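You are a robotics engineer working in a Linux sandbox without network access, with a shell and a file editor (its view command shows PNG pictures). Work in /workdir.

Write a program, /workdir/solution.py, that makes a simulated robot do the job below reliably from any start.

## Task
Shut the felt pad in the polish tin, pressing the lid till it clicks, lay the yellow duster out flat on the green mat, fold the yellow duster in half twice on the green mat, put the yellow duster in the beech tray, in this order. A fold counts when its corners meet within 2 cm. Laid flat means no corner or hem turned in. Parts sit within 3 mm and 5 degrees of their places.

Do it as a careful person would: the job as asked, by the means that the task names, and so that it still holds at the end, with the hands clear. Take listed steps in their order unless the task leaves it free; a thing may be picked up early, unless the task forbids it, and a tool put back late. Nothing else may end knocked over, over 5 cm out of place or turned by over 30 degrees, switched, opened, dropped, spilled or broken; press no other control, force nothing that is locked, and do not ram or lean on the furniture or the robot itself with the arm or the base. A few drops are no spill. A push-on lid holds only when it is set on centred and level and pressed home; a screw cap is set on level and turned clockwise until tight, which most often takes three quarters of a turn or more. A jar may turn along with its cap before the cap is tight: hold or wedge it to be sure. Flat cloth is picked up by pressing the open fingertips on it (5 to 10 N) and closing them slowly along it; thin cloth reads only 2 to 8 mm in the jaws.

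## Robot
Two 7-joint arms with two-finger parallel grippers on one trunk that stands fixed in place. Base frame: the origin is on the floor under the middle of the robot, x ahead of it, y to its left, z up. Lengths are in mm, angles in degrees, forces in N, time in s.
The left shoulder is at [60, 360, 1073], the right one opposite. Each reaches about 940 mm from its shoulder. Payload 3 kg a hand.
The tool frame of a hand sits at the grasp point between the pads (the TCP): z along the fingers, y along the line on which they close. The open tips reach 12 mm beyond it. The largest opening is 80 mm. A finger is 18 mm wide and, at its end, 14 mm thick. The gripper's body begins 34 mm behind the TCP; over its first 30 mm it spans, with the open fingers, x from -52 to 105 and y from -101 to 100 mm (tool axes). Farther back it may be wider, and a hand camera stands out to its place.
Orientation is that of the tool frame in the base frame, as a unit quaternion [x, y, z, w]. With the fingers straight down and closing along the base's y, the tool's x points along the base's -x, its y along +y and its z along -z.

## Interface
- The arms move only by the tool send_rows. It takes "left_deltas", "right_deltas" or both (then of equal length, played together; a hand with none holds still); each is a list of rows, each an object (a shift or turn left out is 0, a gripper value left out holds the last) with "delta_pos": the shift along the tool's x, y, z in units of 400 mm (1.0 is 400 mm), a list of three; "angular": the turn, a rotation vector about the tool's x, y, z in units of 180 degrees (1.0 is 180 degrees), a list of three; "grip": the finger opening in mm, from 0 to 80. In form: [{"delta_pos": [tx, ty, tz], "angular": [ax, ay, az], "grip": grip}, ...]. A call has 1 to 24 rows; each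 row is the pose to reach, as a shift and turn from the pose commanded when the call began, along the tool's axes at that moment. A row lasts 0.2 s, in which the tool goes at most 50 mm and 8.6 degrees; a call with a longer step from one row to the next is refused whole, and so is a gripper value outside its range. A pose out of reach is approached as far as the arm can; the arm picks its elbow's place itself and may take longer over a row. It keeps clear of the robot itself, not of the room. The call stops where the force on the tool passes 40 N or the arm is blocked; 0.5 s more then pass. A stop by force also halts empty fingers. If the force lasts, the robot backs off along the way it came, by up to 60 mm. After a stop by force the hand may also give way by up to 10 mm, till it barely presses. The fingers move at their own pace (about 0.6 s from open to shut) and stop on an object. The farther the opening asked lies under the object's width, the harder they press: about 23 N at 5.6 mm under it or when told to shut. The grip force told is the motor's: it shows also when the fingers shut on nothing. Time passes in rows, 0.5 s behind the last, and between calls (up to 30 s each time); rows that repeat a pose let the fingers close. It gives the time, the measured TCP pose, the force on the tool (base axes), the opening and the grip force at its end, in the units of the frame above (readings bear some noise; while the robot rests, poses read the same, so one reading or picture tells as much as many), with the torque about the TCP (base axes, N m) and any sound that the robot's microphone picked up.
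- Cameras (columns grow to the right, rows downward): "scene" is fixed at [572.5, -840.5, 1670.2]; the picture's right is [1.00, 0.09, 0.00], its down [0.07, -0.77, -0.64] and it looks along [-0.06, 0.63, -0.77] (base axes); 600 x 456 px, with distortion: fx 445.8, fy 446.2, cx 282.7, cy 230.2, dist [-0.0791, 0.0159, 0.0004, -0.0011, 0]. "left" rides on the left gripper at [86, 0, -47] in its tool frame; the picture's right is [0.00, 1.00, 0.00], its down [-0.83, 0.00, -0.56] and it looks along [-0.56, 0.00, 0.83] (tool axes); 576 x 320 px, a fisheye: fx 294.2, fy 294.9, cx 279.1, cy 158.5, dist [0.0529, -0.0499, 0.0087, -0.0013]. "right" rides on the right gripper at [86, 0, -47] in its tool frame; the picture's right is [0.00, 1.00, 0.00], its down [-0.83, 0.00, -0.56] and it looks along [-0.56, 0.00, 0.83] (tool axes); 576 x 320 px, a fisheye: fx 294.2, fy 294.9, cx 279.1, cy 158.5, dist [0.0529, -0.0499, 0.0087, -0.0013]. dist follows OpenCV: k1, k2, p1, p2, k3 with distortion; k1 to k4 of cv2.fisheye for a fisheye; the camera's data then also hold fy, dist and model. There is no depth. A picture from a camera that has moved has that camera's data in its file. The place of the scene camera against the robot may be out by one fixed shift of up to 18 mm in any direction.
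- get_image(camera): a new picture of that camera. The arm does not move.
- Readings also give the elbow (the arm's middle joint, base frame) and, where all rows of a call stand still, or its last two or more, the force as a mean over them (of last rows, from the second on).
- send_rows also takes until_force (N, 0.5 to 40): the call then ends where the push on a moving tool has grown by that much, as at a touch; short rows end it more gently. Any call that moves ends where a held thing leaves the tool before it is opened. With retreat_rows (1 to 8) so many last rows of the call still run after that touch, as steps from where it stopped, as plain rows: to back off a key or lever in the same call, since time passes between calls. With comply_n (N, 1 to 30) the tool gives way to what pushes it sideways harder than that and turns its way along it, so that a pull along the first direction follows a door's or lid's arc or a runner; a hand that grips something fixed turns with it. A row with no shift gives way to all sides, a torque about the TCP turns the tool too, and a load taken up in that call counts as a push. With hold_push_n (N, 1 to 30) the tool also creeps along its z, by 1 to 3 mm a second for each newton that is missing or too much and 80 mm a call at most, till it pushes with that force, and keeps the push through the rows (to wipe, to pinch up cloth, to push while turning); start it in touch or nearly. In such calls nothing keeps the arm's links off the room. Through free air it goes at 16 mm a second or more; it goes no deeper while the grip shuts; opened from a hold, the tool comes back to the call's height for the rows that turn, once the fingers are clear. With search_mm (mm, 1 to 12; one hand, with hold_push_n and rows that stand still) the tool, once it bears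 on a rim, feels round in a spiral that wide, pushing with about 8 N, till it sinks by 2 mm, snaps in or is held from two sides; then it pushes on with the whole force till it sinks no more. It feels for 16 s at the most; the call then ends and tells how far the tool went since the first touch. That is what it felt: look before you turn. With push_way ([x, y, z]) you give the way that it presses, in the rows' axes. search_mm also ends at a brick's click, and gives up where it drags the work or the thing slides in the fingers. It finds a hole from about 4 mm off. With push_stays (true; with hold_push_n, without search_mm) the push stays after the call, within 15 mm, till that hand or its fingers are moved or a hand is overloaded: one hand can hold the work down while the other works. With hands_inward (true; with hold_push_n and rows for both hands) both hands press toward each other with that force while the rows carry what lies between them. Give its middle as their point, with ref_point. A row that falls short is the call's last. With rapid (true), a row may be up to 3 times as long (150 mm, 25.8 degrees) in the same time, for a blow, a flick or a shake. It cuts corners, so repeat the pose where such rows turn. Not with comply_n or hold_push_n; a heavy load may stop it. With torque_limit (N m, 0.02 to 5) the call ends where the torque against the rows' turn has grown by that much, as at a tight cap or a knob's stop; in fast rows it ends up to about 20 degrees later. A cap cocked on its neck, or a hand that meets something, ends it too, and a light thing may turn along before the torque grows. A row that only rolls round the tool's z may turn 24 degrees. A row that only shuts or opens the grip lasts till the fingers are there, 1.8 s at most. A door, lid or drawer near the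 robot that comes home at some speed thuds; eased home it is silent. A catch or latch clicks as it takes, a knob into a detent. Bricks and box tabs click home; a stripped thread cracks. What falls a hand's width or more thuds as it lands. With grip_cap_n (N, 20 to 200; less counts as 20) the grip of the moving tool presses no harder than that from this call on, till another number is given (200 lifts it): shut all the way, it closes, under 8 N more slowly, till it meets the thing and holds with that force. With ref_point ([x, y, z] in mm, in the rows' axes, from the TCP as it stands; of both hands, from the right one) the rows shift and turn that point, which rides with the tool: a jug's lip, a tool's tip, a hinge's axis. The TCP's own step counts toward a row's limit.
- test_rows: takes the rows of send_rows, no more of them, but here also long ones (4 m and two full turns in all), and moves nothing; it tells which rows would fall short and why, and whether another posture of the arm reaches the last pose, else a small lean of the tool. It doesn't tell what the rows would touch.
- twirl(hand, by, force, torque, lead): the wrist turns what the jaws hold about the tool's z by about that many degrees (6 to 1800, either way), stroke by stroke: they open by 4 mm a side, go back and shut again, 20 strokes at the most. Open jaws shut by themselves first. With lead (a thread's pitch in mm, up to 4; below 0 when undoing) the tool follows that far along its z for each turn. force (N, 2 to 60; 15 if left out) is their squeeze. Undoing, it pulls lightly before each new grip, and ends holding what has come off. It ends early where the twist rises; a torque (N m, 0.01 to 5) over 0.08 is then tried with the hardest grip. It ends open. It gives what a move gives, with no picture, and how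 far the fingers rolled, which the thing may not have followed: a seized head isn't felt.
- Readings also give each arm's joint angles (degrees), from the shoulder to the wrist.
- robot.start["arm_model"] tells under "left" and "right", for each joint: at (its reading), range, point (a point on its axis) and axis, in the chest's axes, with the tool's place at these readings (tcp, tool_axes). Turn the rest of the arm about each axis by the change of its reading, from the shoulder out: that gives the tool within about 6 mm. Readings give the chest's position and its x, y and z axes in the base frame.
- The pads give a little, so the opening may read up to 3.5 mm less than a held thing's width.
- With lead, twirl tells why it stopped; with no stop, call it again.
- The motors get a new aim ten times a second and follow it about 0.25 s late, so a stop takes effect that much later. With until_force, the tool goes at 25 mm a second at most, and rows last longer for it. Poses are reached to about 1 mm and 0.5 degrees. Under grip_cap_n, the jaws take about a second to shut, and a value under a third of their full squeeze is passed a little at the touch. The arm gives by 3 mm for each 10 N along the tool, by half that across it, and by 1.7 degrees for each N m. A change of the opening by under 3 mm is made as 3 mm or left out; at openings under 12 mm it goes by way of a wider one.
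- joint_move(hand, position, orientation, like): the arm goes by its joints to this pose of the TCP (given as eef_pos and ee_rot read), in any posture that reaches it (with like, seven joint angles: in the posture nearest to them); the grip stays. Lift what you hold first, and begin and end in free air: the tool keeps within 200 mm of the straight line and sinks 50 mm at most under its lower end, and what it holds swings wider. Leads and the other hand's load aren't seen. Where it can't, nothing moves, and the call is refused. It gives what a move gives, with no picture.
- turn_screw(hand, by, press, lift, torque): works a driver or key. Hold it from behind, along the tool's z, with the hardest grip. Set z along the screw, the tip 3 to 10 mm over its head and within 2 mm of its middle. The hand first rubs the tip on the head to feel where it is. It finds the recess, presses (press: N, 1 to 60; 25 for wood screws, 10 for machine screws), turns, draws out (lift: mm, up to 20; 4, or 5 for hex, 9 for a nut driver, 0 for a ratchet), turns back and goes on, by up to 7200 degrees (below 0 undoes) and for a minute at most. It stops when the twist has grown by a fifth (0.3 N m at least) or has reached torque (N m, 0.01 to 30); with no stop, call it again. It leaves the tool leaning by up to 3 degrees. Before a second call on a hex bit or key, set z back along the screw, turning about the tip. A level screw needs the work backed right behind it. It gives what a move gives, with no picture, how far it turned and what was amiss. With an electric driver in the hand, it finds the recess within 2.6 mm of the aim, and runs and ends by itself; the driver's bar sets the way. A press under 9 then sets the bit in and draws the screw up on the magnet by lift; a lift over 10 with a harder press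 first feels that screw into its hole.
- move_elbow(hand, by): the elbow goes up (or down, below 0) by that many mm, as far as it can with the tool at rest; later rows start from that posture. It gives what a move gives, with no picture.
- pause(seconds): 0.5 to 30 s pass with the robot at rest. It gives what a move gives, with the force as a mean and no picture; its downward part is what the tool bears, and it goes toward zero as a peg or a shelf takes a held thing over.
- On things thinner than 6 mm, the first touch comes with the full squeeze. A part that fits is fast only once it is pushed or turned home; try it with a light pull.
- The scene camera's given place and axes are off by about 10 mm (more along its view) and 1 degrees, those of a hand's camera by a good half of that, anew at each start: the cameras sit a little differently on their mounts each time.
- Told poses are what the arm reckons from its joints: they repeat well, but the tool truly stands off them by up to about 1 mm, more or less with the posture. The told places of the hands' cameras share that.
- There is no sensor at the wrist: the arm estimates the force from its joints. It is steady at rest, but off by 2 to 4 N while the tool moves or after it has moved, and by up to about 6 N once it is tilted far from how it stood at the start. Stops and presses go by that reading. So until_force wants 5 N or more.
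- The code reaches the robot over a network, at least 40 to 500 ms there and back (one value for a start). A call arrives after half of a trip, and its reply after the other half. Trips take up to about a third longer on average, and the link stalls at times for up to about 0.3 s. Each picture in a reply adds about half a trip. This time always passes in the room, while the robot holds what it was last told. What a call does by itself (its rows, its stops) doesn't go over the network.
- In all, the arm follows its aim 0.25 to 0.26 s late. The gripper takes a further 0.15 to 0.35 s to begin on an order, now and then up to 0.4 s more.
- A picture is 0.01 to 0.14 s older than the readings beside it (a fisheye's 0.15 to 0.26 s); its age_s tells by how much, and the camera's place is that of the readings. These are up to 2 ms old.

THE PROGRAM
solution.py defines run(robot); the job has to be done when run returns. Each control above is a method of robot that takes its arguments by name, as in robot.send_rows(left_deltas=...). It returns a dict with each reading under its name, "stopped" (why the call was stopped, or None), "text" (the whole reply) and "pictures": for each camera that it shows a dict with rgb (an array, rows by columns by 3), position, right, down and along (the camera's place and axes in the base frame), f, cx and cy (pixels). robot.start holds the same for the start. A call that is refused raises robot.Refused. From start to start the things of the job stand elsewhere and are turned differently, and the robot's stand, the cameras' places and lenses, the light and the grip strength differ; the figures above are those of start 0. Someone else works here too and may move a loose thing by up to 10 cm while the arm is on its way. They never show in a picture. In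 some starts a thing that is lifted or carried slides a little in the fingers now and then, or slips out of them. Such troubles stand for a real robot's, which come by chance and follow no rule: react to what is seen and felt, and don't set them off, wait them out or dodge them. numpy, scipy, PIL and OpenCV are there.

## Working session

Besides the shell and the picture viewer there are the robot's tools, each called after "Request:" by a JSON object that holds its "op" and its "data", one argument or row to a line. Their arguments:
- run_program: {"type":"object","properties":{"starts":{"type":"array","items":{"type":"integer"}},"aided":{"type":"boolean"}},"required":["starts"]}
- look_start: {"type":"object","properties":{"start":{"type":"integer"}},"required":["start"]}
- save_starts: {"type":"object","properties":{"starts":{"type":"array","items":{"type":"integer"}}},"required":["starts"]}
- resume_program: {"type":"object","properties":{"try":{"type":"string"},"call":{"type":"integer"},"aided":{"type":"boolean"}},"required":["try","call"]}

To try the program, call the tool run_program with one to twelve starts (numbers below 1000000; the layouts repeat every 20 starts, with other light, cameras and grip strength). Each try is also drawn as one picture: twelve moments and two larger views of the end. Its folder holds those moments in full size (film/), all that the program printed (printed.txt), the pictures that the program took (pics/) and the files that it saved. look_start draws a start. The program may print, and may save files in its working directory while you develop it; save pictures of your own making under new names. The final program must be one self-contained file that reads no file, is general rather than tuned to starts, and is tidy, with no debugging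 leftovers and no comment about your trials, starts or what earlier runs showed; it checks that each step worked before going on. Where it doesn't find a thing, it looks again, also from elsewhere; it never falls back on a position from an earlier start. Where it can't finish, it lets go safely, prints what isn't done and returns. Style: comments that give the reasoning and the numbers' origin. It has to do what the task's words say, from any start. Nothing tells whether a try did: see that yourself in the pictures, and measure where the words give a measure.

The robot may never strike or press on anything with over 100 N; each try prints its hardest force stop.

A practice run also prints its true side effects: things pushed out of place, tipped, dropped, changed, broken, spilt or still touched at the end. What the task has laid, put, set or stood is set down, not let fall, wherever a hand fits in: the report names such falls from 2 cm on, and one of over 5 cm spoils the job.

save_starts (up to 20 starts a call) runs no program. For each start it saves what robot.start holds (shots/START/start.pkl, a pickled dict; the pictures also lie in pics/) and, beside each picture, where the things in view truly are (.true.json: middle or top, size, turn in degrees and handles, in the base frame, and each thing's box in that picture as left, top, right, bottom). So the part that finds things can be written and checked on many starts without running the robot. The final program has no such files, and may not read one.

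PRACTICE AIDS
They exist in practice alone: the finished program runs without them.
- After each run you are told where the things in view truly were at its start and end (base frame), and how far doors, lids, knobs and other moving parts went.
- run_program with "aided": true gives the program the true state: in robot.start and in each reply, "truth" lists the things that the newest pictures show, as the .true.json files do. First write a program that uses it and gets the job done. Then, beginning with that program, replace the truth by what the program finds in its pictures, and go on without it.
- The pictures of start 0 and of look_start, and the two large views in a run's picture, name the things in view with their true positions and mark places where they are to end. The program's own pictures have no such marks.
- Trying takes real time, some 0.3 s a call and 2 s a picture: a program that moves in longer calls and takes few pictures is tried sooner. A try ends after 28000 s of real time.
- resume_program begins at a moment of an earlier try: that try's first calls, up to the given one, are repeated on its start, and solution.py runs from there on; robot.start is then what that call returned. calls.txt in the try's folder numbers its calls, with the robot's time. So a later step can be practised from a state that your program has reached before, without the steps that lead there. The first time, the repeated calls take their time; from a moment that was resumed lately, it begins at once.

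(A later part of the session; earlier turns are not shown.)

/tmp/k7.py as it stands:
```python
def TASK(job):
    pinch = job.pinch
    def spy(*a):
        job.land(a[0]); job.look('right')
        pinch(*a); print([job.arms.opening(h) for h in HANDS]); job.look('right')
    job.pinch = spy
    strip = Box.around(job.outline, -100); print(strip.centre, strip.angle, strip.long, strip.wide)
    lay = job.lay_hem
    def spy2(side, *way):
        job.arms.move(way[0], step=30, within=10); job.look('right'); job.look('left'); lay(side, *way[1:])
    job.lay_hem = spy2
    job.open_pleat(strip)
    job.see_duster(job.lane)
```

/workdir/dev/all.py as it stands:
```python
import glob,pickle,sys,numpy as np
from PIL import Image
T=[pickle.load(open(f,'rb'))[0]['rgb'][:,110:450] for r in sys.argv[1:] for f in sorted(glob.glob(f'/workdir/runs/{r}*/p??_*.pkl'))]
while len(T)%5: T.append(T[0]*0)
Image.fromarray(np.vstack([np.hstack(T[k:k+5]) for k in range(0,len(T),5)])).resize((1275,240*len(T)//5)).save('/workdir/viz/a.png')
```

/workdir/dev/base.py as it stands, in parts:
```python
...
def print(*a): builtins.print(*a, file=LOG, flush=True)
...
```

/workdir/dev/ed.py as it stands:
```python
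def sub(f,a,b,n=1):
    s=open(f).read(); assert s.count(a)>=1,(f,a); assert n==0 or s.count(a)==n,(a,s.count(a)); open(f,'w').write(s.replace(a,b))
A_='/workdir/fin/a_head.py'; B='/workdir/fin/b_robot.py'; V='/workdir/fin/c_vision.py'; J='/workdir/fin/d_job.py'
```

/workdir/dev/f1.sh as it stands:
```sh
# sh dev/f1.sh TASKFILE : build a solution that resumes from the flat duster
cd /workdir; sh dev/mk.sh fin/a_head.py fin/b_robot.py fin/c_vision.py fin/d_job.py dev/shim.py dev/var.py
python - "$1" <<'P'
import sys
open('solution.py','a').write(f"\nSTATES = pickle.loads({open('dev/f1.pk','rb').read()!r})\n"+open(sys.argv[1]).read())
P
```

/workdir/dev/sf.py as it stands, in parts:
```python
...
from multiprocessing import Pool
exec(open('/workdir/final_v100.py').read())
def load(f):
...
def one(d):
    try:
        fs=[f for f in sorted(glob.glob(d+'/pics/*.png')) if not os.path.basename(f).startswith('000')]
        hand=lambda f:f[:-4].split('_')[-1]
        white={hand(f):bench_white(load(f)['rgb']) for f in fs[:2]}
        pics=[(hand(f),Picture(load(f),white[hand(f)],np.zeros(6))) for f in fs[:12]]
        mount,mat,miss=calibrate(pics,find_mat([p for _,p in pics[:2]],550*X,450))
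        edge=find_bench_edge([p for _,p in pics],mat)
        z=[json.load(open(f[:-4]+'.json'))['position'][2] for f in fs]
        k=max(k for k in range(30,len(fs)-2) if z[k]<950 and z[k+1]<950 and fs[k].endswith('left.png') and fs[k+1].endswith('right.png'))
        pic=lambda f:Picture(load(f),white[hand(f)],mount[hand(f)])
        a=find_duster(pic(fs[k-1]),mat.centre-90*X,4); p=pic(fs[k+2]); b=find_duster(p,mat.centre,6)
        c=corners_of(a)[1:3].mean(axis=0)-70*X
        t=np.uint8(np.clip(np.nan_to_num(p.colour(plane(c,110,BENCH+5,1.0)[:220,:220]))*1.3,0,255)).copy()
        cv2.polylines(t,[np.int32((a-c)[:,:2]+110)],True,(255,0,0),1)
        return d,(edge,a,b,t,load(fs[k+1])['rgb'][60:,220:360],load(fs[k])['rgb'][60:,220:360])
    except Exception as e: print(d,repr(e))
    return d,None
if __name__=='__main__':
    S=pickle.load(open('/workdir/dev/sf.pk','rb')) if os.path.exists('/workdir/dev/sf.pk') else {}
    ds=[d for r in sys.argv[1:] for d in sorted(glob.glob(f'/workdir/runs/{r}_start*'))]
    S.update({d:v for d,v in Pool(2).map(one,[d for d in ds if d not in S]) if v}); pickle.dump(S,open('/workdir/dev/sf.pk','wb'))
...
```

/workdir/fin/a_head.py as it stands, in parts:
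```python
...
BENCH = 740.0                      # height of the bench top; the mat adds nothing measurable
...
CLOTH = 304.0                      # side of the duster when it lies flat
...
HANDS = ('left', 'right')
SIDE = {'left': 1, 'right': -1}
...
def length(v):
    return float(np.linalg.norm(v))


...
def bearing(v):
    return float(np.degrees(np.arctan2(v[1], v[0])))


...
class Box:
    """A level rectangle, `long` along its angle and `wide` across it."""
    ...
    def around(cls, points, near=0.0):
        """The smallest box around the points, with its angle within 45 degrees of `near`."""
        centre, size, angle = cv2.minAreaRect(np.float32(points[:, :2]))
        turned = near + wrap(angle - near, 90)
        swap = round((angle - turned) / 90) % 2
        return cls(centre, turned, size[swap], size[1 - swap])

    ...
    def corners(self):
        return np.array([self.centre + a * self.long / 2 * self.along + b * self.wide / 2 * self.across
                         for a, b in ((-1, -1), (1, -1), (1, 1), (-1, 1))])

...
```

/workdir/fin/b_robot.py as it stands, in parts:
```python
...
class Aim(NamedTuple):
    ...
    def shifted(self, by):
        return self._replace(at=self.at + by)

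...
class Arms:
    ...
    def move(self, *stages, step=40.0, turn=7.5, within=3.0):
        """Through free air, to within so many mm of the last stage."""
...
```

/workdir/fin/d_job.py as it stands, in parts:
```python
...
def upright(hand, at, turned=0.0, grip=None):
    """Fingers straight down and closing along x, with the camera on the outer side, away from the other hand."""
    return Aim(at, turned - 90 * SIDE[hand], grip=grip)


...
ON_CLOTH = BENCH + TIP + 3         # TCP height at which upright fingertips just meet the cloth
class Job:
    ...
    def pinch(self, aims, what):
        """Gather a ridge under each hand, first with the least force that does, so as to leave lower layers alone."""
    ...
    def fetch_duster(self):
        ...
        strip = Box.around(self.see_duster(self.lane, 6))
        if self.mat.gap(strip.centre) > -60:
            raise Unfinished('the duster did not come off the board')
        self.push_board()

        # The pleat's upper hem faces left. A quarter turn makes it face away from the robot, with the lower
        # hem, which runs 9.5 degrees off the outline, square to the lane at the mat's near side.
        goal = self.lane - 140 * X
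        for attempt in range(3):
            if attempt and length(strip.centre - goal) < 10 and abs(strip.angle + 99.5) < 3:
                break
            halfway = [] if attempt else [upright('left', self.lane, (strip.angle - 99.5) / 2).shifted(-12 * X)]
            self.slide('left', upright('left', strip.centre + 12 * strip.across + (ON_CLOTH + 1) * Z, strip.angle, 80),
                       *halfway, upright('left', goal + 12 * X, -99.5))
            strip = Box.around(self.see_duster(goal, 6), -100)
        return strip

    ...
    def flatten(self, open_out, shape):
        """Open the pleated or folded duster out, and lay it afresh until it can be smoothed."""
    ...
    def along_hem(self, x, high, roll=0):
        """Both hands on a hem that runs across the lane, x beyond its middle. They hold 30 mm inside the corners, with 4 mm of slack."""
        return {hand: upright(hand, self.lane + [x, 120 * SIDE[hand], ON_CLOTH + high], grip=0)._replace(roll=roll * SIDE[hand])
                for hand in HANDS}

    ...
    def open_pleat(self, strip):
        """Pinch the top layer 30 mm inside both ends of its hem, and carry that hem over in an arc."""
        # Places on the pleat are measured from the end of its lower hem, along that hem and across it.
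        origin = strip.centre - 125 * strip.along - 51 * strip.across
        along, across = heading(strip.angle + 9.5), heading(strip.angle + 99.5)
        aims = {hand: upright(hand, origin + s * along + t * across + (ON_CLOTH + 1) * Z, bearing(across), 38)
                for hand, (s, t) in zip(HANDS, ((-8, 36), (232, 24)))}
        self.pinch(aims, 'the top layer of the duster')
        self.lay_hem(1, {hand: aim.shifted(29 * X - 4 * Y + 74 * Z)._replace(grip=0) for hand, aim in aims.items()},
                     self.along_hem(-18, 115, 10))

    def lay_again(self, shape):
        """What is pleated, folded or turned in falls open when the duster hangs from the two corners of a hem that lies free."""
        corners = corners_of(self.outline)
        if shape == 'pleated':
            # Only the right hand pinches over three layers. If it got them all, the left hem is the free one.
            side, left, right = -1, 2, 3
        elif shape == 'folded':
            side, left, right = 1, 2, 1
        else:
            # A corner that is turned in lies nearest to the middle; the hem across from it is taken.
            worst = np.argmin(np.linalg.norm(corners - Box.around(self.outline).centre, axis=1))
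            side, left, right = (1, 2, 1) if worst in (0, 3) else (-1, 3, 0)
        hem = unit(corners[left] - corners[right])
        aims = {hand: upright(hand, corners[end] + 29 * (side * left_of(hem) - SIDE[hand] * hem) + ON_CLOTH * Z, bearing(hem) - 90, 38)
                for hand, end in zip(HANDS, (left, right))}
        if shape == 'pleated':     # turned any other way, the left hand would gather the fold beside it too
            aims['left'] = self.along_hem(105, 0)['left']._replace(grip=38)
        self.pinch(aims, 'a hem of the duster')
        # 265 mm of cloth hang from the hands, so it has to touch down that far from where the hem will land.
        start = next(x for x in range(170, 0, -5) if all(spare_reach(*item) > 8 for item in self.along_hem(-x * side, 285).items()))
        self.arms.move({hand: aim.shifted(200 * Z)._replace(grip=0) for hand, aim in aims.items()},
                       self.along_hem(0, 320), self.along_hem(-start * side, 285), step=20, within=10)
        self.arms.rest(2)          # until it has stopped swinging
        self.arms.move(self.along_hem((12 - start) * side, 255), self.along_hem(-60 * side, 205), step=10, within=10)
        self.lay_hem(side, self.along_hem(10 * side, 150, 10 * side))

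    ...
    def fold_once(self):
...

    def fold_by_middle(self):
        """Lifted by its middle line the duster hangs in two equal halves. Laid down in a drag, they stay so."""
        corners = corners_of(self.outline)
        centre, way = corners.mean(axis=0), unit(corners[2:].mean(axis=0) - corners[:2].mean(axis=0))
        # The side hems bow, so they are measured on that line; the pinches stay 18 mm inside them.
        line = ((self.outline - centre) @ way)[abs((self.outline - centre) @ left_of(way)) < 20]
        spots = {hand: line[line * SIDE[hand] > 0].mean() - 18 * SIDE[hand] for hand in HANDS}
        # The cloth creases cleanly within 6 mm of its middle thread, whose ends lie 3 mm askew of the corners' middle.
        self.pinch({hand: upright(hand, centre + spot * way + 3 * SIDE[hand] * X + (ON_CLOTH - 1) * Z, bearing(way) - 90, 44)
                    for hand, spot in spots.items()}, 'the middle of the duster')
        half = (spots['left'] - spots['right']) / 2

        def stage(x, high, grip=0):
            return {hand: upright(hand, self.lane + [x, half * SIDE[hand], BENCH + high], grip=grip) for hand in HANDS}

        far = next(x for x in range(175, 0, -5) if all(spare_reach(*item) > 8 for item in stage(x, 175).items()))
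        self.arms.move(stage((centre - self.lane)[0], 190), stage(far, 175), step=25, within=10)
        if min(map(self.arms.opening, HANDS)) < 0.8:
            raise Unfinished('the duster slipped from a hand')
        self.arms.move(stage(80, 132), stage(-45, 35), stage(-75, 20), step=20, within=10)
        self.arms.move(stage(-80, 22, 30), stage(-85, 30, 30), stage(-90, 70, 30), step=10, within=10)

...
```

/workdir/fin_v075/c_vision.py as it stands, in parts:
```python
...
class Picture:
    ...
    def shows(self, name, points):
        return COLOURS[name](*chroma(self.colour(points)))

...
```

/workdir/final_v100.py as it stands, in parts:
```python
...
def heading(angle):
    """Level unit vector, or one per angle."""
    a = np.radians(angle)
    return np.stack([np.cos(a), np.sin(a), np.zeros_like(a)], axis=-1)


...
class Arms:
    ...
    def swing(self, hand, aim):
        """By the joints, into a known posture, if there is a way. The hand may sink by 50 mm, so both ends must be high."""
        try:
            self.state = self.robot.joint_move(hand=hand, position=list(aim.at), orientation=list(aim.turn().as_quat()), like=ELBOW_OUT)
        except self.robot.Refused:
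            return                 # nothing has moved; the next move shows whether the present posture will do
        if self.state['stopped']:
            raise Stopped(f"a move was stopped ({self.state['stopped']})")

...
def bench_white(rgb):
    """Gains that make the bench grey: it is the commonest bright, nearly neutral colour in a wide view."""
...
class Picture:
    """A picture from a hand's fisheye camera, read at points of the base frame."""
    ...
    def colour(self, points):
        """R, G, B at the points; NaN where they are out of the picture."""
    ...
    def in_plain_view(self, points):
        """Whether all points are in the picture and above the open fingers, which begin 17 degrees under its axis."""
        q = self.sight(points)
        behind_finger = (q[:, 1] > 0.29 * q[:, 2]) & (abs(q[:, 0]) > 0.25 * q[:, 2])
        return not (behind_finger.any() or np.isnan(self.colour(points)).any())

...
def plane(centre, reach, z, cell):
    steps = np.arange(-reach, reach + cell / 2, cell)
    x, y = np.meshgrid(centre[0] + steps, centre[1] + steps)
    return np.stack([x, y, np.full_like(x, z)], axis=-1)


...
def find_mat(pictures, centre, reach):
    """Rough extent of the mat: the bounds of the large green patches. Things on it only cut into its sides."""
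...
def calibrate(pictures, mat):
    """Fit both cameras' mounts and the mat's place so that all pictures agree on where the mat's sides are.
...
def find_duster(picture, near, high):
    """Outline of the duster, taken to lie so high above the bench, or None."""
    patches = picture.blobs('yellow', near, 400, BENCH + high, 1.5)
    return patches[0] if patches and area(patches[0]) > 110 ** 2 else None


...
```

View /workdir/viz/a.png

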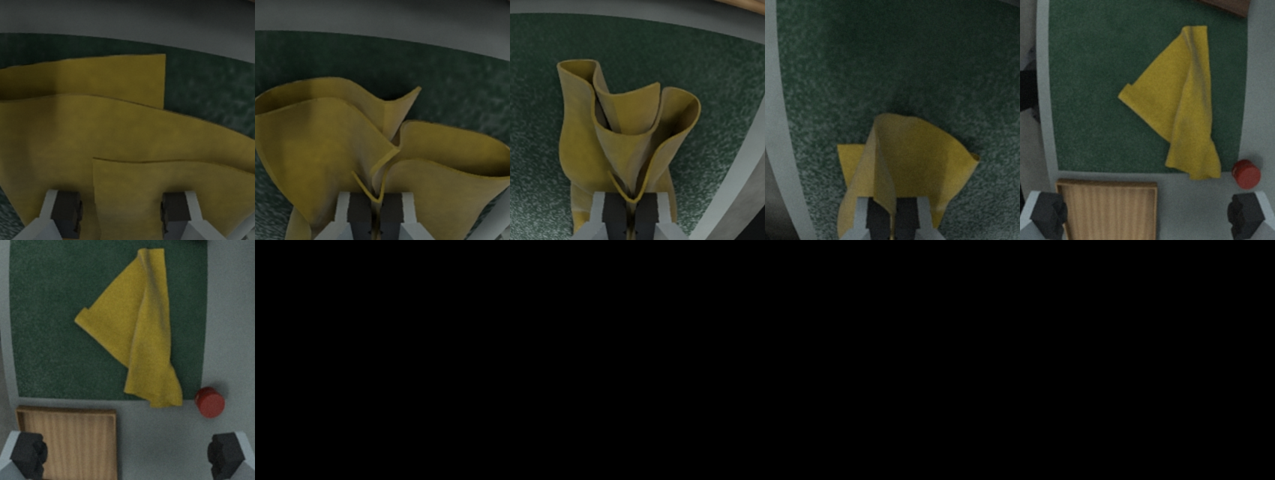

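```bash
cd /workdir && grep -n "def around" -A14 fin/a_head.py; cat > dev/sp.py <<'P'
"""python dev/sp.py RUN ... : outlines of the pleated strip on the mat -> dev/sp.pk"""
import sys,glob,json,os,cv2,pickle,numpy as np
from PIL import Image
from multiprocessing import Pool
exec(open('/workdir/final_v100.py').read())
def load(f):
    j=json.load(open(f[:-4]+'.json')); j['rgb']=np.array(Image.open(f).convert('RGB')); return j
def one(d):
    try:
        fs=[f for f in sorted(glob.glob(d+'/pics/*.png')) if not os.path.basename(f).startswith('000')]
        hand=lambda f:f[:-4].split('_')[-1]
        white={hand(f):bench_white(load(f)['rgb']) for f in fs[:2]}
        pics=[(hand(f),Picture(load(f),white[hand(f)],np.zeros(6))) for f in fs[:12]]
        mount,mat,miss=calibrate(pics,find_mat([p for _,p in pics[:2]],550*X,450))
        out=[]
        for f in fs[22:]:
            j=load(f)
            if j['position'][2]<1050: continue
            p=Picture(j,white[hand(f)],mount[hand(f)]); o=find_duster(p,mat.centre,6)
            if o is None or not p.in_plain_view(o+(BENCH+6)*Z): continue
            b=Box.around(o)
            if b.centre[1]>mat.centre[1]+80: continue
            if min(b.long,b.wide)>180: break
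            t=np.uint8(np.clip(np.nan_to_num(p.colour(plane(b.centre,185,BENCH+6,1.0)[:370,:370]))*1.3,0,255))
            out.append((o,t,b.centre))
        return d,(mat.centre,out)
    except Exception as e: print(d,repr(e))
    return d,None
if __name__=='__main__':
    S=pickle.load(open('/workdir/dev/sp.pk','rb')) if os.path.exists('/workdir/dev/sp.pk') else {}
    ds=[d for r in sys.argv[1:] for d in sorted(glob.glob(f'/workdir/runs/{r}_start*')) if d not in S]
    S.update({d:v for d,v in Pool(2).map(one,ds) if v}); pickle.dump(S,open('/workdir/dev/sp.pk','wb')); print(len(S))
P
python dev/sp.py 119 100 101 102 092 093; python - <<'P'
import pickle,numpy as np
exec(open('/workdir/final_v100.py').read())
S=pickle.load(open('/workdir/dev/sp.pk','rb'))
def pca(o):
    m=cv2.moments(np.float32(o[:,:2])); return np.array([m['m10'],m['m01'],0])/m['m00'], np.degrees(0.5*np.arctan2(2*m['mu11'],m['mu20']-m['mu02']))
for d,(m,out) in S.items():
    r=[]
    for o,t,_ in out:
        c,a=pca(o); b=Box.around(o,a if abs(a)<45 else -100); a=(a-b.angle+90)%180-90
        r.append(f"{b.angle:.0f}({a:+.1f}) {b.long:.0f}x{b.wide:.0f}")
    print(d[-3:],' | '.join(r))
P
```

```text
83:    def around(cls, points, near=0.0):
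84-        """The smallest box around the points, with its angle within 45 degrees of `near`."""
85-        centre, size, angle = cv2.minAreaRect(np.float32(points[:, :2]))
86-        turned = near + wrap(angle - near, 90)
87-        swap = round((angle - turned) / 90) % 2
88-        return cls(centre, turned, size[swap], size[1 - swap])
89-
90-    def toward(self, other, share):
91-        return Box(self.centre + (other.centre - self.centre) * share, self.angle + (other.angle - self.angle) * share,
92-                   self.long, self.wide)
93-
94-    def corners(self):
95-        return np.array([self.centre + a * self.long / 2 * self.along + b * self.wide / 2 * self.across
96-                         for a, b in ((-1, -1), (1, -1), (1, 1), (-1, 1))])
97-
72
398 -2(+1.4) 337x115 | -99(+1.4) 343x115
399 -1(+4.0) 333x137 | -87(+3.9) 334x137 | -88(+3.7) 335x135 | -92(+3.1) 338x135
400 -0(+1.2) 336x119 | -100(+2.4) 339x120
401 0(+1.1) 337x115 | -99(+1.4) 339x116
402 -2(+2.3) 335x122 | -98(+2.1) 340x121
403 -1(+1.4) 338x117 | -99(+1.2) 343x117
404 -4(+1.6) 335x116 | -98(+1.5) 338x117
405 2(+2.1) 340x130 | -98(+1.9) 340x129
406 -0(+1.3) 338x117 | -99(+1.3) 339x117
407 -0(+1.5) 339x117 | -99(+1.5) 340x118
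408 -0(+1.2) 338x117 | -99(+1.8) 340x118
409 -3(+1.5) 337x122 | -97(+1.5) 341x121
355 -0(+1.3) 336x118 | -99(+2.1) 339x120
363 -0(+1.3) 336x118 | -99(+2.0) 344x119
364 -4(+1.3) 335x119 | -98(+1.1) 339x120
365 -1(+1.6) 339x116 | -98(+1.5) 341x116
366 -0(+2.4) 338x117 | -98(+1.9) 338x118
367 0(+1.5) 337x116 | -99(+1.3) 340x116
368 0(+1.5) 336x117 | -99(+1.5) 339x117
369 -9(+1.5) 337x121 | -98(+1.4) 341x120
370 -0(+1.9) 337x117 | -98(+1.3) 340x118
371 -1(+1.0) 338x116 | -99(+1.3) 340x116
375 0(+2.0) 338x118 | -99(+2.1) 340x120
395 -0(+2.0) 339x118 | -98(+1.9) 344x119
372 1(+1.4) 337x116 | -99(+1.9) 338x118
373 -0(+1.1) 338x119 | -99(+1.3) 339x119
374 -4(+1.5) 337x118 | -97(+1.4) 341x119
376 -2(+1.5) 338x118 | -98(+1.5) 339x119
377 0(+1.9) 336x116 | -98(+1.4) 341x118
378 -2(+1.5) 337x115 | -100(+1.6) 343x116
379 -1(+1.2) 339x117 | -99(+1.1) 340x117
380 -0(+2.5) 338x120 | -98(+2.2) 342x119
381 -1(+1.3) 337x119 | -98(+1.7) 340x119
382 1(+2.3) 338x119 | -98(+2.5) 340x121
383 -1(+1.5) 338x118 | -98(+1.2) 344x118
384 -5(+1.5) 335x120 | -99(+1.3) 340x120
385 -2(+2.0) 337x117 | -98(+1.3) 341x117
386 -3(+1.3) 337x119 | -99(+1.8) 338x119
387 -0(+1.2) 336x117 | -99(+1.8) 339x117
388 -0(+1.2) 336x116 | -98(+1.1) 338x117
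389 -1(+1.7) 336x115 | -98(+1.5) 340x116
390 -0(+1.7) 339x117 | -99(+1.9) 341x119
391 -0(+1.5) 336x114 | -99(+1.2) 339x115
392 0(+1.9) 336x117 | -99(+1.2) 339x118
393 0(+1.2) 338x118 | -99(+1.2) 338x118
394 -3(+1.5) 337x116 | -99(+1.9) 341x118
396 -3(+1.4) 336x116 | -99(+1.1) 339x116
397 1(+1.6) 337x117 | -99(+2.0) 341x118 | -99(+1.4) 340x118
336 -3(+1.7) 336x115 | -98(+1.3) 338x115
340 -1(+2.8) 336x121 | -98(+1.9) 343x121
342 0(+2.3) 336x118 | -99(+2.4) 340x119
343 -0(+1.8) 336x116 | -98(+1.3) 342x116
344 -3(+1.4) 333x118 | -98(+1.2) 338x118
345 -1(+2.0) 338x115 | -98(+1.7) 341x116
346 0(+1.9) 337x117 | -98(+1.9) 339x119
347 1(+1.6) 338x117 | -98(+1.3) 340x117
348 -0(+1.1) 336x118 | -99(+1.7) 339x118
349 -3(+1.5) 337x117 | -98(+1.5) 341x118
350 0(+2.1) 336x117 | -98(+1.3) 338x118
351 -1(+1.0) 336x117 | -99(+1.2) 338x117
346 -1(+1.4) 336x116 | -99(+1.3) 339x117
352 -0(+1.7) 336x118 | -99(+2.0) 340x118
353 0(+1.9) 338x117 | -98(+1.6) 339x118
354 -3(+1.5) 337x117 | -98(+1.6) 342x117
355 -0(+2.2) 337x118 | -99(+2.1) 340x120
356 -2(+1.5) 337x117 | -99(+1.4) 339x117
357 -0(+1.6) 338x118 | -99(+1.9) 343x119
358 -1(+1.8) 337x119 | -99(+1.8) 342x119
359 0(+1.5) 336x116 | -100(+2.5) 340x118
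360 0(+2.8) 336x122 | -98(+2.5) 343x120
361 -0(+1.4) 339x117 | -99(+1.3) 341x117
362 1(+2.2) 338x119 | -98(+2.3) 340x120
```

```bash
cd /workdir && python - <<'P'
import pickle,numpy as np,cv2
from PIL import Image
exec(open('/workdir/final_v100.py').read())
S=pickle.load(open('/workdir/dev/sp.pk','rb')); T=[]
for s,ks in (('399',(1,3)),('405',(1,)),('402',(1,)),('401',(1,)),('398',(1,))):
    m,out=S[f'/workdir/runs/119_start{s}']
    for k in ks:
        o,t,c=out[k]; g=t.mean(axis=2); med=np.median(g[150:220,160:210]); t=np.dstack([np.uint8(np.clip(150+(g/med-1)*700,0,255))]*3)
        t=cv2.resize(t,None,fx=2,fy=2)
        strip=Box.around(o,-100); origin = strip.centre - 125 * strip.along - 51 * strip.across
        along, across = heading(strip.angle + 9.5), heading(strip.angle + 99.5)
        for a,b in ((-8, 36), (232, 24)):
            for f in (-26,0,26): cv2.circle(t,np.int32(((origin+a*along+(b+f)*across-c)[:2]+185)*2),4,(255,0,0),-1)
        t=t[:,220:520].copy(); cv2.putText(t,s,(2,14),0,0.6,(255,0,0),2); T.append(t)
Image.fromarray(np.hstack(T)).resize((1500,617)).save('/workdir/viz/a.png')
P
```

```text
(no output)
```

View /workdir/viz/a.png

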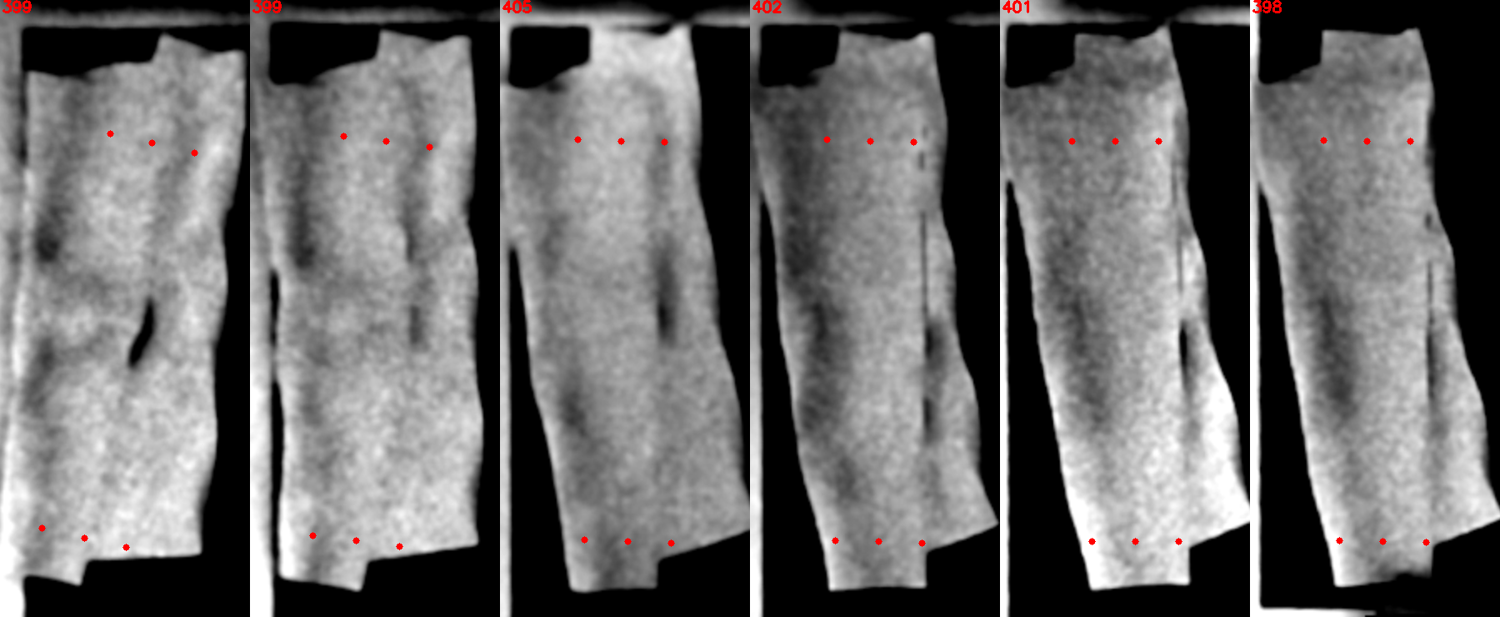

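```bash
cd /workdir && python - <<'P'
import pickle,numpy as np,cv2
exec(open('/workdir/final_v100.py').read())
S=pickle.load(open('/workdir/dev/sp.pk','rb')); R=[]
for d,(m,out) in S.items():
    o=out[-1][0]; strip=Box.around(o,-100); origin = strip.centre - 125 * strip.along - 51 * strip.across
    along, across = heading(strip.angle + 9.5), heading(strip.angle + 99.5)
    c=o[np.argmax(o@(0.45*across-along))]-origin
    R.append((c@along,c@across,strip.wide,int(d[-3:])))
R=np.array(R); print(np.median(R,axis=0),R[R[:,2]<123].std(axis=0)); np.set_printoptions(precision=1,suppress=True)
print(R[np.argsort(R[:,1])][[0,1,2,3,4,-3,-2,-1]]); print(R[np.argsort(R[:,0])][[0,1,-2,-1]])
P
grep -h "open_pleat/pinch" runs/0[6-9]*/log.txt runs/1*/log.txt | sed 's/.* o\([0-9.]*\).* o\([0-9.]*\).*/\2/' | sort -n | uniq -c | tr '\n' ';'
```

```text
[-34.62276245  64.47422517 117.99211502 373.5       ] [ 1.32007362  3.12639751  1.52429095 20.15400401]
[[-37.7  41.8 135.2 399. ]
 [-38.4  50.7 114.9 398. ]
 [-36.4  54.1 129.1 405. ]
 [-38.7  55.3 118.6 363. ]
 [-36.   59.2 117.7 394. ]
 [-33.5  68.4 115.9 396. ]
 [-31.7  68.9 120.3 384. ]
 [-32.8  69.  118.7 376. ]]
[[-38.7  55.3 118.6 363. ]
 [-38.4  50.7 114.9 398. ]
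 [-32.   66.9 117.  404. ]
 [-31.7  68.9 120.3 384. ]]
      2 2.2;      5 2.3;      5 2.4;      2 2.5;      1 2.6;      2 2.7;      1 3.5;      2 3.6;      1 38.1;
```

```bash
cd /workdir && python - <<'P'
import pickle,numpy as np,cv2
exec(open('/workdir/final_v100.py').read())
S=pickle.load(open('/workdir/dev/sp.pk','rb')); np.set_printoptions(precision=1,suppress=True)
for dep in (12,15,18,22):
    R=[]
    for d,(m,out) in S.items():
        o=out[-1][0]; strip=Box.around(o,-100); origin = strip.centre - 125 * strip.along - 51 * strip.across
        along, across = heading(strip.angle + 9.5), heading(strip.angle + 99.5)
        s,t=(o-origin)@along,(o-origin)@across
        R.append((s.min(),t[s<s.min()+dep].max(),strip.wide,int(d[-3:])))
    R=np.array(R); print(dep,np.median(R,axis=0)[:2],R[R[:,2]<123].std(axis=0)[:2],[(int(r[3]),round(r[1])) for r in R[np.argsort(R[:,1])][[0,1,2,3,-2,-1]]])
P
grep "open_pleat/pinch" runs/0[6-9]*/log.txt | sed 's/log.txt.* o\([0-9.]*\).* o\([0-9.]*\).*/\1 \2/' | grep " 3\.[0-9]$"
```

```text
12 [-38.4  66.9] [1.8 2. ] [(399, 44), (405, 55), (358, 63), (354, 63), (369, 70), (376, 70)]
15 [-38.4  67.1] [1.8 2.1] [(399, 45), (405, 55), (358, 63), (354, 63), (396, 71), (369, 72)]
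18 [-38.4  67.3] [1.8 2.2] [(399, 46), (405, 55), (358, 63), (354, 63), (396, 71), (369, 72)]
22 [-38.4  67.7] [1.8 2.1] [(399, 54), (405, 57), (358, 63), (359, 63), (396, 71), (369, 72)]
runs/063_start266/2.9 3.5
runs/063_start266/2.2 3.6
runs/064_start266/2.7 3.6
```

```bash
cd /workdir && python - <<'P'
exec(open('/workdir/dev/ed.py').read())
sub(J,'''        """Pinch the top layer 30 mm inside both ends of its hem, and carry that hem over in an arc."""
        # Places on the pleat are measured from the end of its lower hem, along that hem and across it.
        origin = strip.centre - 125 * strip.along - 51 * strip.across
        along, across = heading(strip.angle + 9.5), heading(strip.angle + 99.5)
        aims = {hand: upright(hand, origin + s * along + t * across + (ON_CLOTH + 1) * Z, bearing(across), 38)
                for hand, (s, t) in zip(HANDS, ((-8, 36), (232, 24)))}
''','''        """Pinch the top layer 30 mm inside both ends of its hem, and carry that hem over in an arc."""
        # The layers may have shifted. The top one sticks out at the left end, where the corner of its hem shows.
        along, across = heading(strip.angle + 9.5), heading(strip.angle + 99.5)
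        s, t = self.outline @ along, self.outline @ across
        corner = s.min() * along + t[s < s.min() + 15].max() * across
        # Over the other layers both fingertips have to be well inside the hem, or they gather those too.
        aims = {hand: upright(hand, corner + far * along - inside * across + (ON_CLOTH + 1) * Z, bearing(across), 38)
                for hand, far, inside in (('left', 30, 31), ('right', 270, 46))}
''')
P
sed -i 's/    job.see_duster(job.lane)/    print(job.smooth())/' /tmp/k7.py; sh dev/f1.sh /tmp/k7.py
```

```text
(no output)
```

Request:
{"op": "resume_program", "data": {
  "try": "119_start399",
  "call": 184
}}

```text
start 399: the program ran to its end; ended at 372 s after 60 calls; force stops 0; side effects: none; picture: runs/123_start399/film.png
truly, at the start (base frame, mm): polish tin middle [762.0, -146.0, 760.0], turned -77.0 degrees; felt pad middle [617.0, -244.0, 749.0], turned 105.0 degrees; red tin lid middle [609.0, -365.0, 748.0], turned -1.0 degrees; yellow duster middle [522.0, 332.0, 764.0], its own corners [[398.0, 279.0, 761.0], [357.0, 342.0, 741.0], [648.0, 390.0, 773.0], [694.0, 317.0, 761.0]], 36% lying open; green mat top [538.0, 50.0, 740.0], turned -90.0 degrees; beech tray top [443.0, -187.0, 746.0], turned -94.0 degrees; beech tray middle [443.0, -187.0, 753.0], turned -94.0 degrees; polished walnut board middle [586.0, 320.0, 750.0], turned -105.0 degrees; raised ash panel middle [563.0, 535.0, 808.0], turned -90.0 degrees; raised ash panel middle [633.0, 535.0, 808.0], turned -90.0 degrees; oak end rail middle [418.0, 510.0, 750.0], turned -91.0 degrees
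truly, at the end (base frame, mm): polish tin middle [763.0, -146.0, 760.0], turned -77.0 degrees; red tin lid middle [763.0, -146.0, 778.0], turned 0.0 degrees; yellow duster middle [543.0, 13.0, 741.0], its own corners [[387.0, 173.0, 741.0], [690.0, 172.0, 741.0], [694.0, -137.0, 741.0], [386.0, -137.0, 741.0]], 100% lying open; green mat top [538.0, 50.0, 740.0], turned -90.0 degrees; beech tray top [442.0, -288.0, 746.0], turned -90.0 degrees; beech tray middle [442.0, -288.0, 753.0], turned -90.0 degrees
[392.6  23.1   0. ] -92.83100128173828 337.91949462890625 135.88888549804688
[2.2, 2.6]
True
```

```bash
cd /workdir && python dev/all.py 123
```

```text
(no output)
```

View /workdir/viz/a.png

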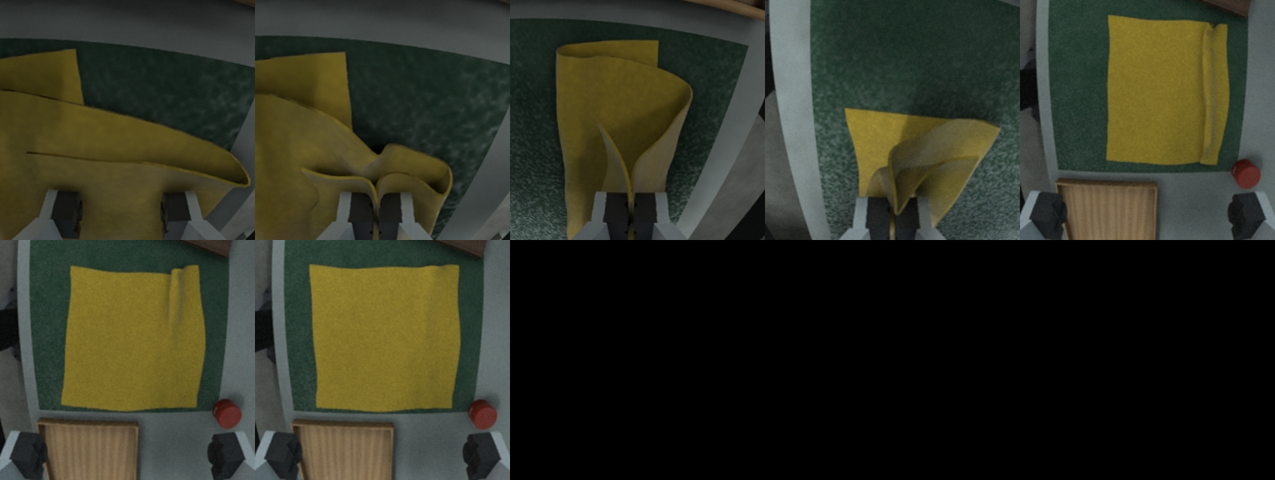

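```bash
cd /workdir && python - <<'P'
exec(open('/workdir/dev/ed.py').read())
sub(J,'''        if shape == 'pleated':
            # Only the right hand pinches over three layers. If it got them all, the left hem is the free one.
            side, left, right = -1, 2, 3
        elif shape == 'folded':
            side, left, right = 1, 2, 1
        else:
''','''        if shape == 'folded':
            side, left, right = 1, 2, 1
        elif shape == 'pleated' or max(length(corners[2] - corners[1]), length(corners[3] - corners[0])) < CLOTH - 25:
            # Only the right hand pinches over three layers. If it got them all, or if that
            # left the duster narrowed by a doubled side hem, the left hem is the free one.
            side, left, right = -1, 2, 3
        else:
''')
sub(J,'''        for attempt in range(3):
            if attempt:
                print('The first fold is uneven: opening it out again.')
                self.flatten(lambda: self.lay_again('folded'), 'folded')
            self.fold_by_middle()
''','''        # The cloth creases cleanly within 6 mm of its middle thread, whose ends lie some 3 mm askew of the corners' middle.
        for attempt, askew in enumerate((3, 0, -3)):
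            if attempt:
                print('Trying again: the first fold is uneven.')
                self.flatten(lambda: self.lay_again('folded'), 'folded')
            self.fold_by_middle(askew)
''')
sub(J,"    def fold_by_middle(self):","    def fold_by_middle(self, askew):")
sub(J,'''        # The cloth creases cleanly within 6 mm of its middle thread, whose ends lie 3 mm askew of the corners' middle.
        self.pinch({hand: upright(hand, centre + spot * way + 3 * SIDE[hand] * X''','''        self.pinch({hand: upright(hand, centre + spot * way + askew * SIDE[hand] * X''')
P
cat > /tmp/k8.py <<'P'
def TASK(job):
    job.flatten(lambda: job.lay_again('turned in'), 'turned in')
    job.fold_once()
P
sh dev/f1.sh /tmp/k8.py
```

```text
(no output)
```

Request:
{"op": "resume_program", "data": {
  "try": "119_start399",
  "call": 242
}}

```text
start 399: the program ran to its end; ended at 481 s after 54 calls; force stops 0; side effects: none; picture: runs/124_start399/film.png
truly, at the start (base frame, mm): polish tin middle [762.0, -146.0, 760.0], turned -77.0 degrees; felt pad middle [617.0, -244.0, 749.0], turned 105.0 degrees; red tin lid middle [609.0, -365.0, 748.0], turned -1.0 degrees; yellow duster middle [522.0, 332.0, 764.0], its own corners [[398.0, 279.0, 761.0], [357.0, 342.0, 741.0], [648.0, 390.0, 773.0], [694.0, 317.0, 761.0]], 36% lying open; green mat top [538.0, 50.0, 740.0], turned -90.0 degrees; beech tray top [443.0, -187.0, 746.0], turned -94.0 degrees; beech tray middle [443.0, -187.0, 753.0], turned -94.0 degrees; polished walnut board middle [586.0, 320.0, 750.0], turned -105.0 degrees; raised ash panel middle [563.0, 535.0, 808.0], turned -90.0 degrees; raised ash panel middle [633.0, 535.0, 808.0], turned -90.0 degrees; oak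 end rail middle [418.0, 510.0, 750.0], turned -91.0 degrees
truly, at the end (base frame, mm): polish tin middle [763.0, -146.0, 760.0], turned -77.0 degrees; red tin lid middle [763.0, -146.0, 778.0], turned 0.0 degrees; yellow duster middle [571.0, 73.0, 750.0], its own corners [[411.0, 72.0, 744.0], [460.0, 159.0, 741.0], [708.0, 103.0, 742.0], [689.0, -2.0, 741.0]], 31% lying open; green mat top [538.0, 50.0, 740.0], turned -90.0 degrees; beech tray top [442.0, -288.0, 746.0], turned -90.0 degrees; beech tray middle [442.0, -288.0, 753.0], turned -90.0 degrees
Going on from how the duster lies: a move was stopped (stopped in row 1 (left hand): the arm was blocked (arm near the other arm); the commanded pose is now the measured one).
Going on from how the duster lies: a place is out of reach.
Going on from how the duster lies: a place is out of reach.
Going on from how the duster lies: a place is out of reach.
Going on from how the duster lies: a place is out of reach.
Unfinished: the duster does not lie flat
```

```bash
cd /workdir && python dev/all.py 124
```

```text
(no output)
```

View /workdir/viz/a.png

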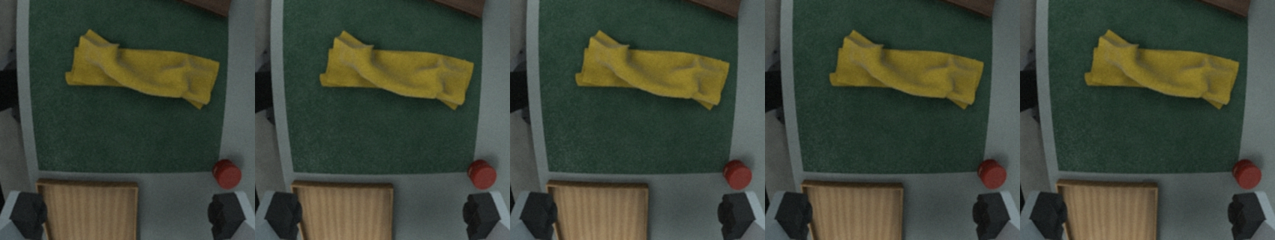

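```bash
cd /workdir && sed -n 1,12p runs/124_start399/log.txt | cut -c1-330; sed -n '/^class Arms/,$p' fin/b_robot.py | sed -n 1,135p
```

```text
#1 t=385.9 pinch/land n=16  l [682.2, 69.7, 784.9] F[0, 0, 2] o37.7 q[-22, 75, 65, 87, -73, 67, -133] r [451.8, 118.6, 784.0] F[0, 1, 0] o37.9 q[19, 43, 31, 108, -36, 38, 85]   
#2 t=387.2 pinch/land n=3  l [681.3, 69.8, 755.3] F[-2, 0, 3] o37.7 q[-21, 77, 63, 86, -74, 65, -133] r [450.7, 118.2, 754.9] F[0, 2, -1] o37.9 q[20, 47, 30, 107, -39, 36, 87]   
#3 t=393.5 pinch/press n=4 {'hold_push_n': 5} l [681.0, 70.3, 754.1] F[-2, 0, 5] o2.2 q[-21, 77, 63, 86, -74, 64, -132] r [451.4, 119.3, 753.9] F[0, 2, 4] o2.4 q[20, 47, 30, 107, -39, 35, 87]   
#4 t=394.6 lay_again/pinch n=2  l [681.0, 70.6, 755.1] F[-2, 0, 3] o2.2 q[-21, 77, 63, 86, -74, 64, -132] r [451.1, 118.8, 754.1] F[1, 3, 1] o2.4 q[20, 47, 30, 107, -39, 35, 87]   
#5 t=397.7 flatten/lay_again n=24  l [676.1, 73.4, 959.9] F[0, 0, 2] o2.2 q[-28, 62, 77, 90, -61, 78, -132] r [456.1, 101.8, 962.1] F[0, 4, -2] o2.4 q[6, 24, 46, 111, -21, 53, 68]   ['left hand out of reach, approached as far as the arm can: row 12 (row 12: the arm would meet the other arm; short by 6.0 mm and 3.0 degrees)']
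#6 t=398.6 flatten/lay_again n=22  l [676.1, 73.4, 959.9] F[-1, 1, 1] o2.2 q[-28, 61, 76, 90, -61, 78, -132] r [456.0, 102.0, 962.0] F[-1, 2, 0] o2.4 q[6, 24, 46, 111, -21, 53, 68] stopped in row 1 (left hand): the arm was blocked (arm near the other arm); the commanded pose is now the measured one  ['left hand out of reach, app
#7 t=401.7 flatten/let_go n=12  l [676.6, 73.4, 784.9] F[-1, 1, 2] o2.2 q[-23, 73, 64, 90, -71, 64, -129] r [456.5, 102.0, 784.3] F[1, 0, 1] o2.4 q[16, 42, 32, 110, -37, 37, 77]   
#8 t=403.0 flatten/let_go n=1 {'grip_cap_n': 40} l [676.7, 73.7, 785.0] F[-1, 1, 2] o40.3 q[-23, 73, 64, 90, -71, 64, -129] r [456.5, 101.9, 784.3] F[1, -1, 0] o39.6 q[16, 42, 32, 110, -37, 37, 77]   
#9 t=404.3 let_go/rise n=3  l [676.2, 74.0, 880.0] F[0, 0, 1] o40.3 q[-26, 66, 71, 92, -66, 71, -130]   
#10 t=405.6 let_go/rise n=3  r [456.2, 101.3, 879.9] F[0, 2, -2] o39.6 q[11, 31, 39, 113, -28, 44, 72]   
#11 t=408.9 stand_aside/fly n=13  r [480.1, -379.7, 1010.8] F[0, 1, 2] o39.6 q[-28, -19, 25, 146, 10, 51, -71]   
#12 t=412.4 see_duster/fly n=14  l [537.9, 18.7, 1110.8] F[-1, 1, 1] o79.9 q[-16, 33, 74, 91, -41, 98, -29]   
class Arms:
    """Moves in the base frame. Every call starts from the measured pose, so no error is carried along."""

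    def __init__(self, robot):
        self.robot, self.state = robot, robot.start
        self.heard = ''            # the sounds since this was last cleared

    def pose(self, hand):
        at = np.array(self.state[hand + '_eef_pos'], float)
        yaw, roll, pitch = (Rotation.from_quat(self.state[hand + '_ee_rot']) * DOWN.inv()).as_euler('ZXY', degrees=True)
        middle = bearing(at - shoulder(hand)) - 45 * SIDE[hand]      # the middle of the last joint's range
        return Aim(at, middle + wrap(yaw - middle, 360), roll, pitch)

    def opening(self, hand):
        return self.state[hand + '_opening']

    def play(self, rows, **options):
        """One call; each row maps hands to aims. Returns whether a force ended it; any other stop is an error."""
        for hand in rows[0]:
            start = self.pose(hand)
            back = start.turn().inv()
            options[hand + '_deltas'] = [
                {'delta_pos': list(back.apply(aim.at - start.at) / 400),
                 'angular': list((back * aim.turn()).as_rotvec() / np.pi),
                 **({} if aim.grip is None else {'grip': float(aim.grip)})} for aim in (row[hand] for row in rows)]
        self.state = self.robot.send_rows(**options)
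        self.heard += self.state.get('heard') or ''
        stopped = self.state['stopped']
        if stopped and 'the force on the tool' not in stopped:
            raise Stopped(f'a move was stopped ({stopped})')
        return bool(stopped)

    def rows(self, stages, step, turn):
        """Straight lines through the stages, in rows of at most `step` mm and `turn` degrees."""
        rows, last = [], {hand: self.pose(hand) for hand in stages[0]}
        for stage in stages:
            count = int(np.ceil(max(max(length(aim.at - last[hand].at) / step,
                                        length(np.subtract(aim[1:4], last[hand][1:4])) / turn, 1)
                                    for hand, aim in stage.items())))
            rows += [{hand: last[hand].toward(aim, (i + 1) / count) for hand, aim in stage.items()} for i in range(count)]
            last = stage
        return rows

    def miss(self, stage):
        return max(length(aim.at - self.pose(hand).at) for hand, aim in stage.items())

    def move(self, *stages, step=40.0, turn=7.5, within=3.0):
        """Through free air, to within so many mm of the last stage."""
        rows = self.rows(stages, step, turn)
        while rows:
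            # An arm that lags or fell short at the end of a call first catches up with its line.
            rows = self.rows(rows[:1], 45.0, 8.0) + rows[1:]
            if self.play(rows[:24]):
                if self.miss(stages[-1]) > within + 6:
                    raise Stopped('something is in the way')
                return             # a touch at the very end, as of fingertips on the cloth, means that the hand is there
            rows = rows[24:]
        for _ in range(2):
            if self.miss(stages[-1]) > within:
                self.play(self.rows(stages[-1:], 20.0, 4.0)[:24])
        if self.miss(stages[-1]) > within + 6:
            raise OutOfReach('a place is out of reach')

    def swing(self, hand, aim):
        """By the joints, into a known posture, if there is a way. The hand may sink by 50 mm, so both ends must be high."""
        try:
            self.state = self.robot.joint_move(hand=hand, position=list(aim.at), orientation=list(aim.turn().as_quat()), like=ELBOW_OUT)
        except self.robot.Refused:
            return                 # nothing has moved; the next move shows whether the present posture will do
        if self.state['stopped']:
            raise Stopped(f"a move was stopped ({self.state['stopped']})")

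    def fly(self, hand, aim, within):
        """To a high place: first up, then in a straight line or, if the wrist gets stuck on that, by the joints."""
        self.rise(hand, min(aim.at[2], BENCH + 140))
        try:
            self.move({hand: aim}, within=within)
        except OutOfReach:
            self.rise(hand, BENCH + 200)
            self.swing(hand, aim._replace(at=flat(aim.at) + max(aim.at[2], BENCH + 220) * Z))
            self.move({hand: aim}, within=within)

    def rise(self, hand, z):
        """Straight up or, if the arm is stretched out or its shoulder wound to a limit, on a slant toward that shoulder."""
        pose = self.pose(hand)
        if pose.at[2] < z - 5:
            above = pose.shifted((z - pose.at[2]) * Z)
            try:
                self.move({hand: above}, within=20)
            except OutOfReach:
                self.move({hand: above.shifted((z - pose.at[2]) * unit(shoulder(hand) - pose.at))}, within=20)

    def feel(self, stage, force=7):
        """Slowly toward the stage; returns whether something was touched on the way."""
        return self.play(self.rows([stage], 4.0, 4.0), until_force=force)

    def grip(self, hands, opening, cap=40):
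        self.state = self.robot.send_rows(**{hand + '_deltas': [{'grip': opening}] for hand in hands}, grip_cap_n=cap)

    def lift(self, hands, by):
        self.move({hand: self.pose(hand).shifted(by * Z) for hand in hands})

    def rest(self, seconds):
        self.state = self.robot.pause(seconds=seconds)

    def shot(self, hand):
        """The fisheyes' pictures are a quarter of a second old, so the arm first comes to rest."""
        self.rest(0.5)
        return self.robot.get_image(camera=hand)['pictures'][hand]
```

```bash
cd /workdir && python - <<'P'
exec(open('/workdir/dev/ed.py').read())
sub(J,'''        self.arms.move({hand: aim.shifted(200 * Z)._replace(grip=0) for hand, aim in aims.items()},
                       self.along_hem(0, 320), self.along_hem(-start * side, 285), step=20, within=10)
''','''        # A side hem is turned as it rises, or one hand would come up under the other arm.
        middle, half, turn = (aims['left'].at + aims['right'].at) / 2, length(aims['left'].at - aims['right'].at) / 2, bearing(hem) - 90
        rising = [{hand: upright(hand, middle + half * SIDE[hand] * heading(90 + turn * share) + high * Z, turn * share, 0)
                   for hand in HANDS} for share, high in ((0.7, 90), (0.3, 200))]
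        self.arms.move(*rising, self.along_hem(0, 320), self.along_hem(-start * side, 285), step=20, within=10)
''')
P
sh dev/f1.sh /tmp/k8.py
```

```text
(no output)
```

Request:
{"op": "resume_program", "data": {
  "try": "119_start399",
  "call": 242
}}

```text
start 399: the program ran to its end; ended at 503 s after 63 calls; force stops 0; side effects: none; picture: runs/125_start399/film.png
truly, at the start (base frame, mm): polish tin middle [762.0, -146.0, 760.0], turned -77.0 degrees; felt pad middle [617.0, -244.0, 749.0], turned 105.0 degrees; red tin lid middle [609.0, -365.0, 748.0], turned -1.0 degrees; yellow duster middle [522.0, 332.0, 764.0], its own corners [[398.0, 279.0, 761.0], [357.0, 342.0, 741.0], [648.0, 390.0, 773.0], [694.0, 317.0, 761.0]], 36% lying open; green mat top [538.0, 50.0, 740.0], turned -90.0 degrees; beech tray top [443.0, -187.0, 746.0], turned -94.0 degrees; beech tray middle [443.0, -187.0, 753.0], turned -94.0 degrees; polished walnut board middle [586.0, 320.0, 750.0], turned -105.0 degrees; raised ash panel middle [563.0, 535.0, 808.0], turned -90.0 degrees; raised ash panel middle [633.0, 535.0, 808.0], turned -90.0 degrees; oak end rail middle [418.0, 510.0, 750.0], turned -91.0 degrees
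truly, at the end (base frame, mm): polish tin middle [763.0, -146.0, 760.0], turned -77.0 degrees; red tin lid middle [763.0, -146.0, 778.0], turned 0.0 degrees; yellow duster middle [523.0, 17.0, 743.0], its own corners [[594.0, -142.0, 751.0], [587.0, -143.0, 741.0], [596.0, 168.0, 741.0], [599.0, 167.0, 742.0]], 51% lying open; green mat top [538.0, 50.0, 740.0], turned -90.0 degrees; beech tray top [442.0, -288.0, 746.0], turned -90.0 degrees; beech tray middle [442.0, -288.0, 753.0], turned -90.0 degrees
```

```bash
cd /workdir && python dev/all.py 125
```

```text
(no output)
```

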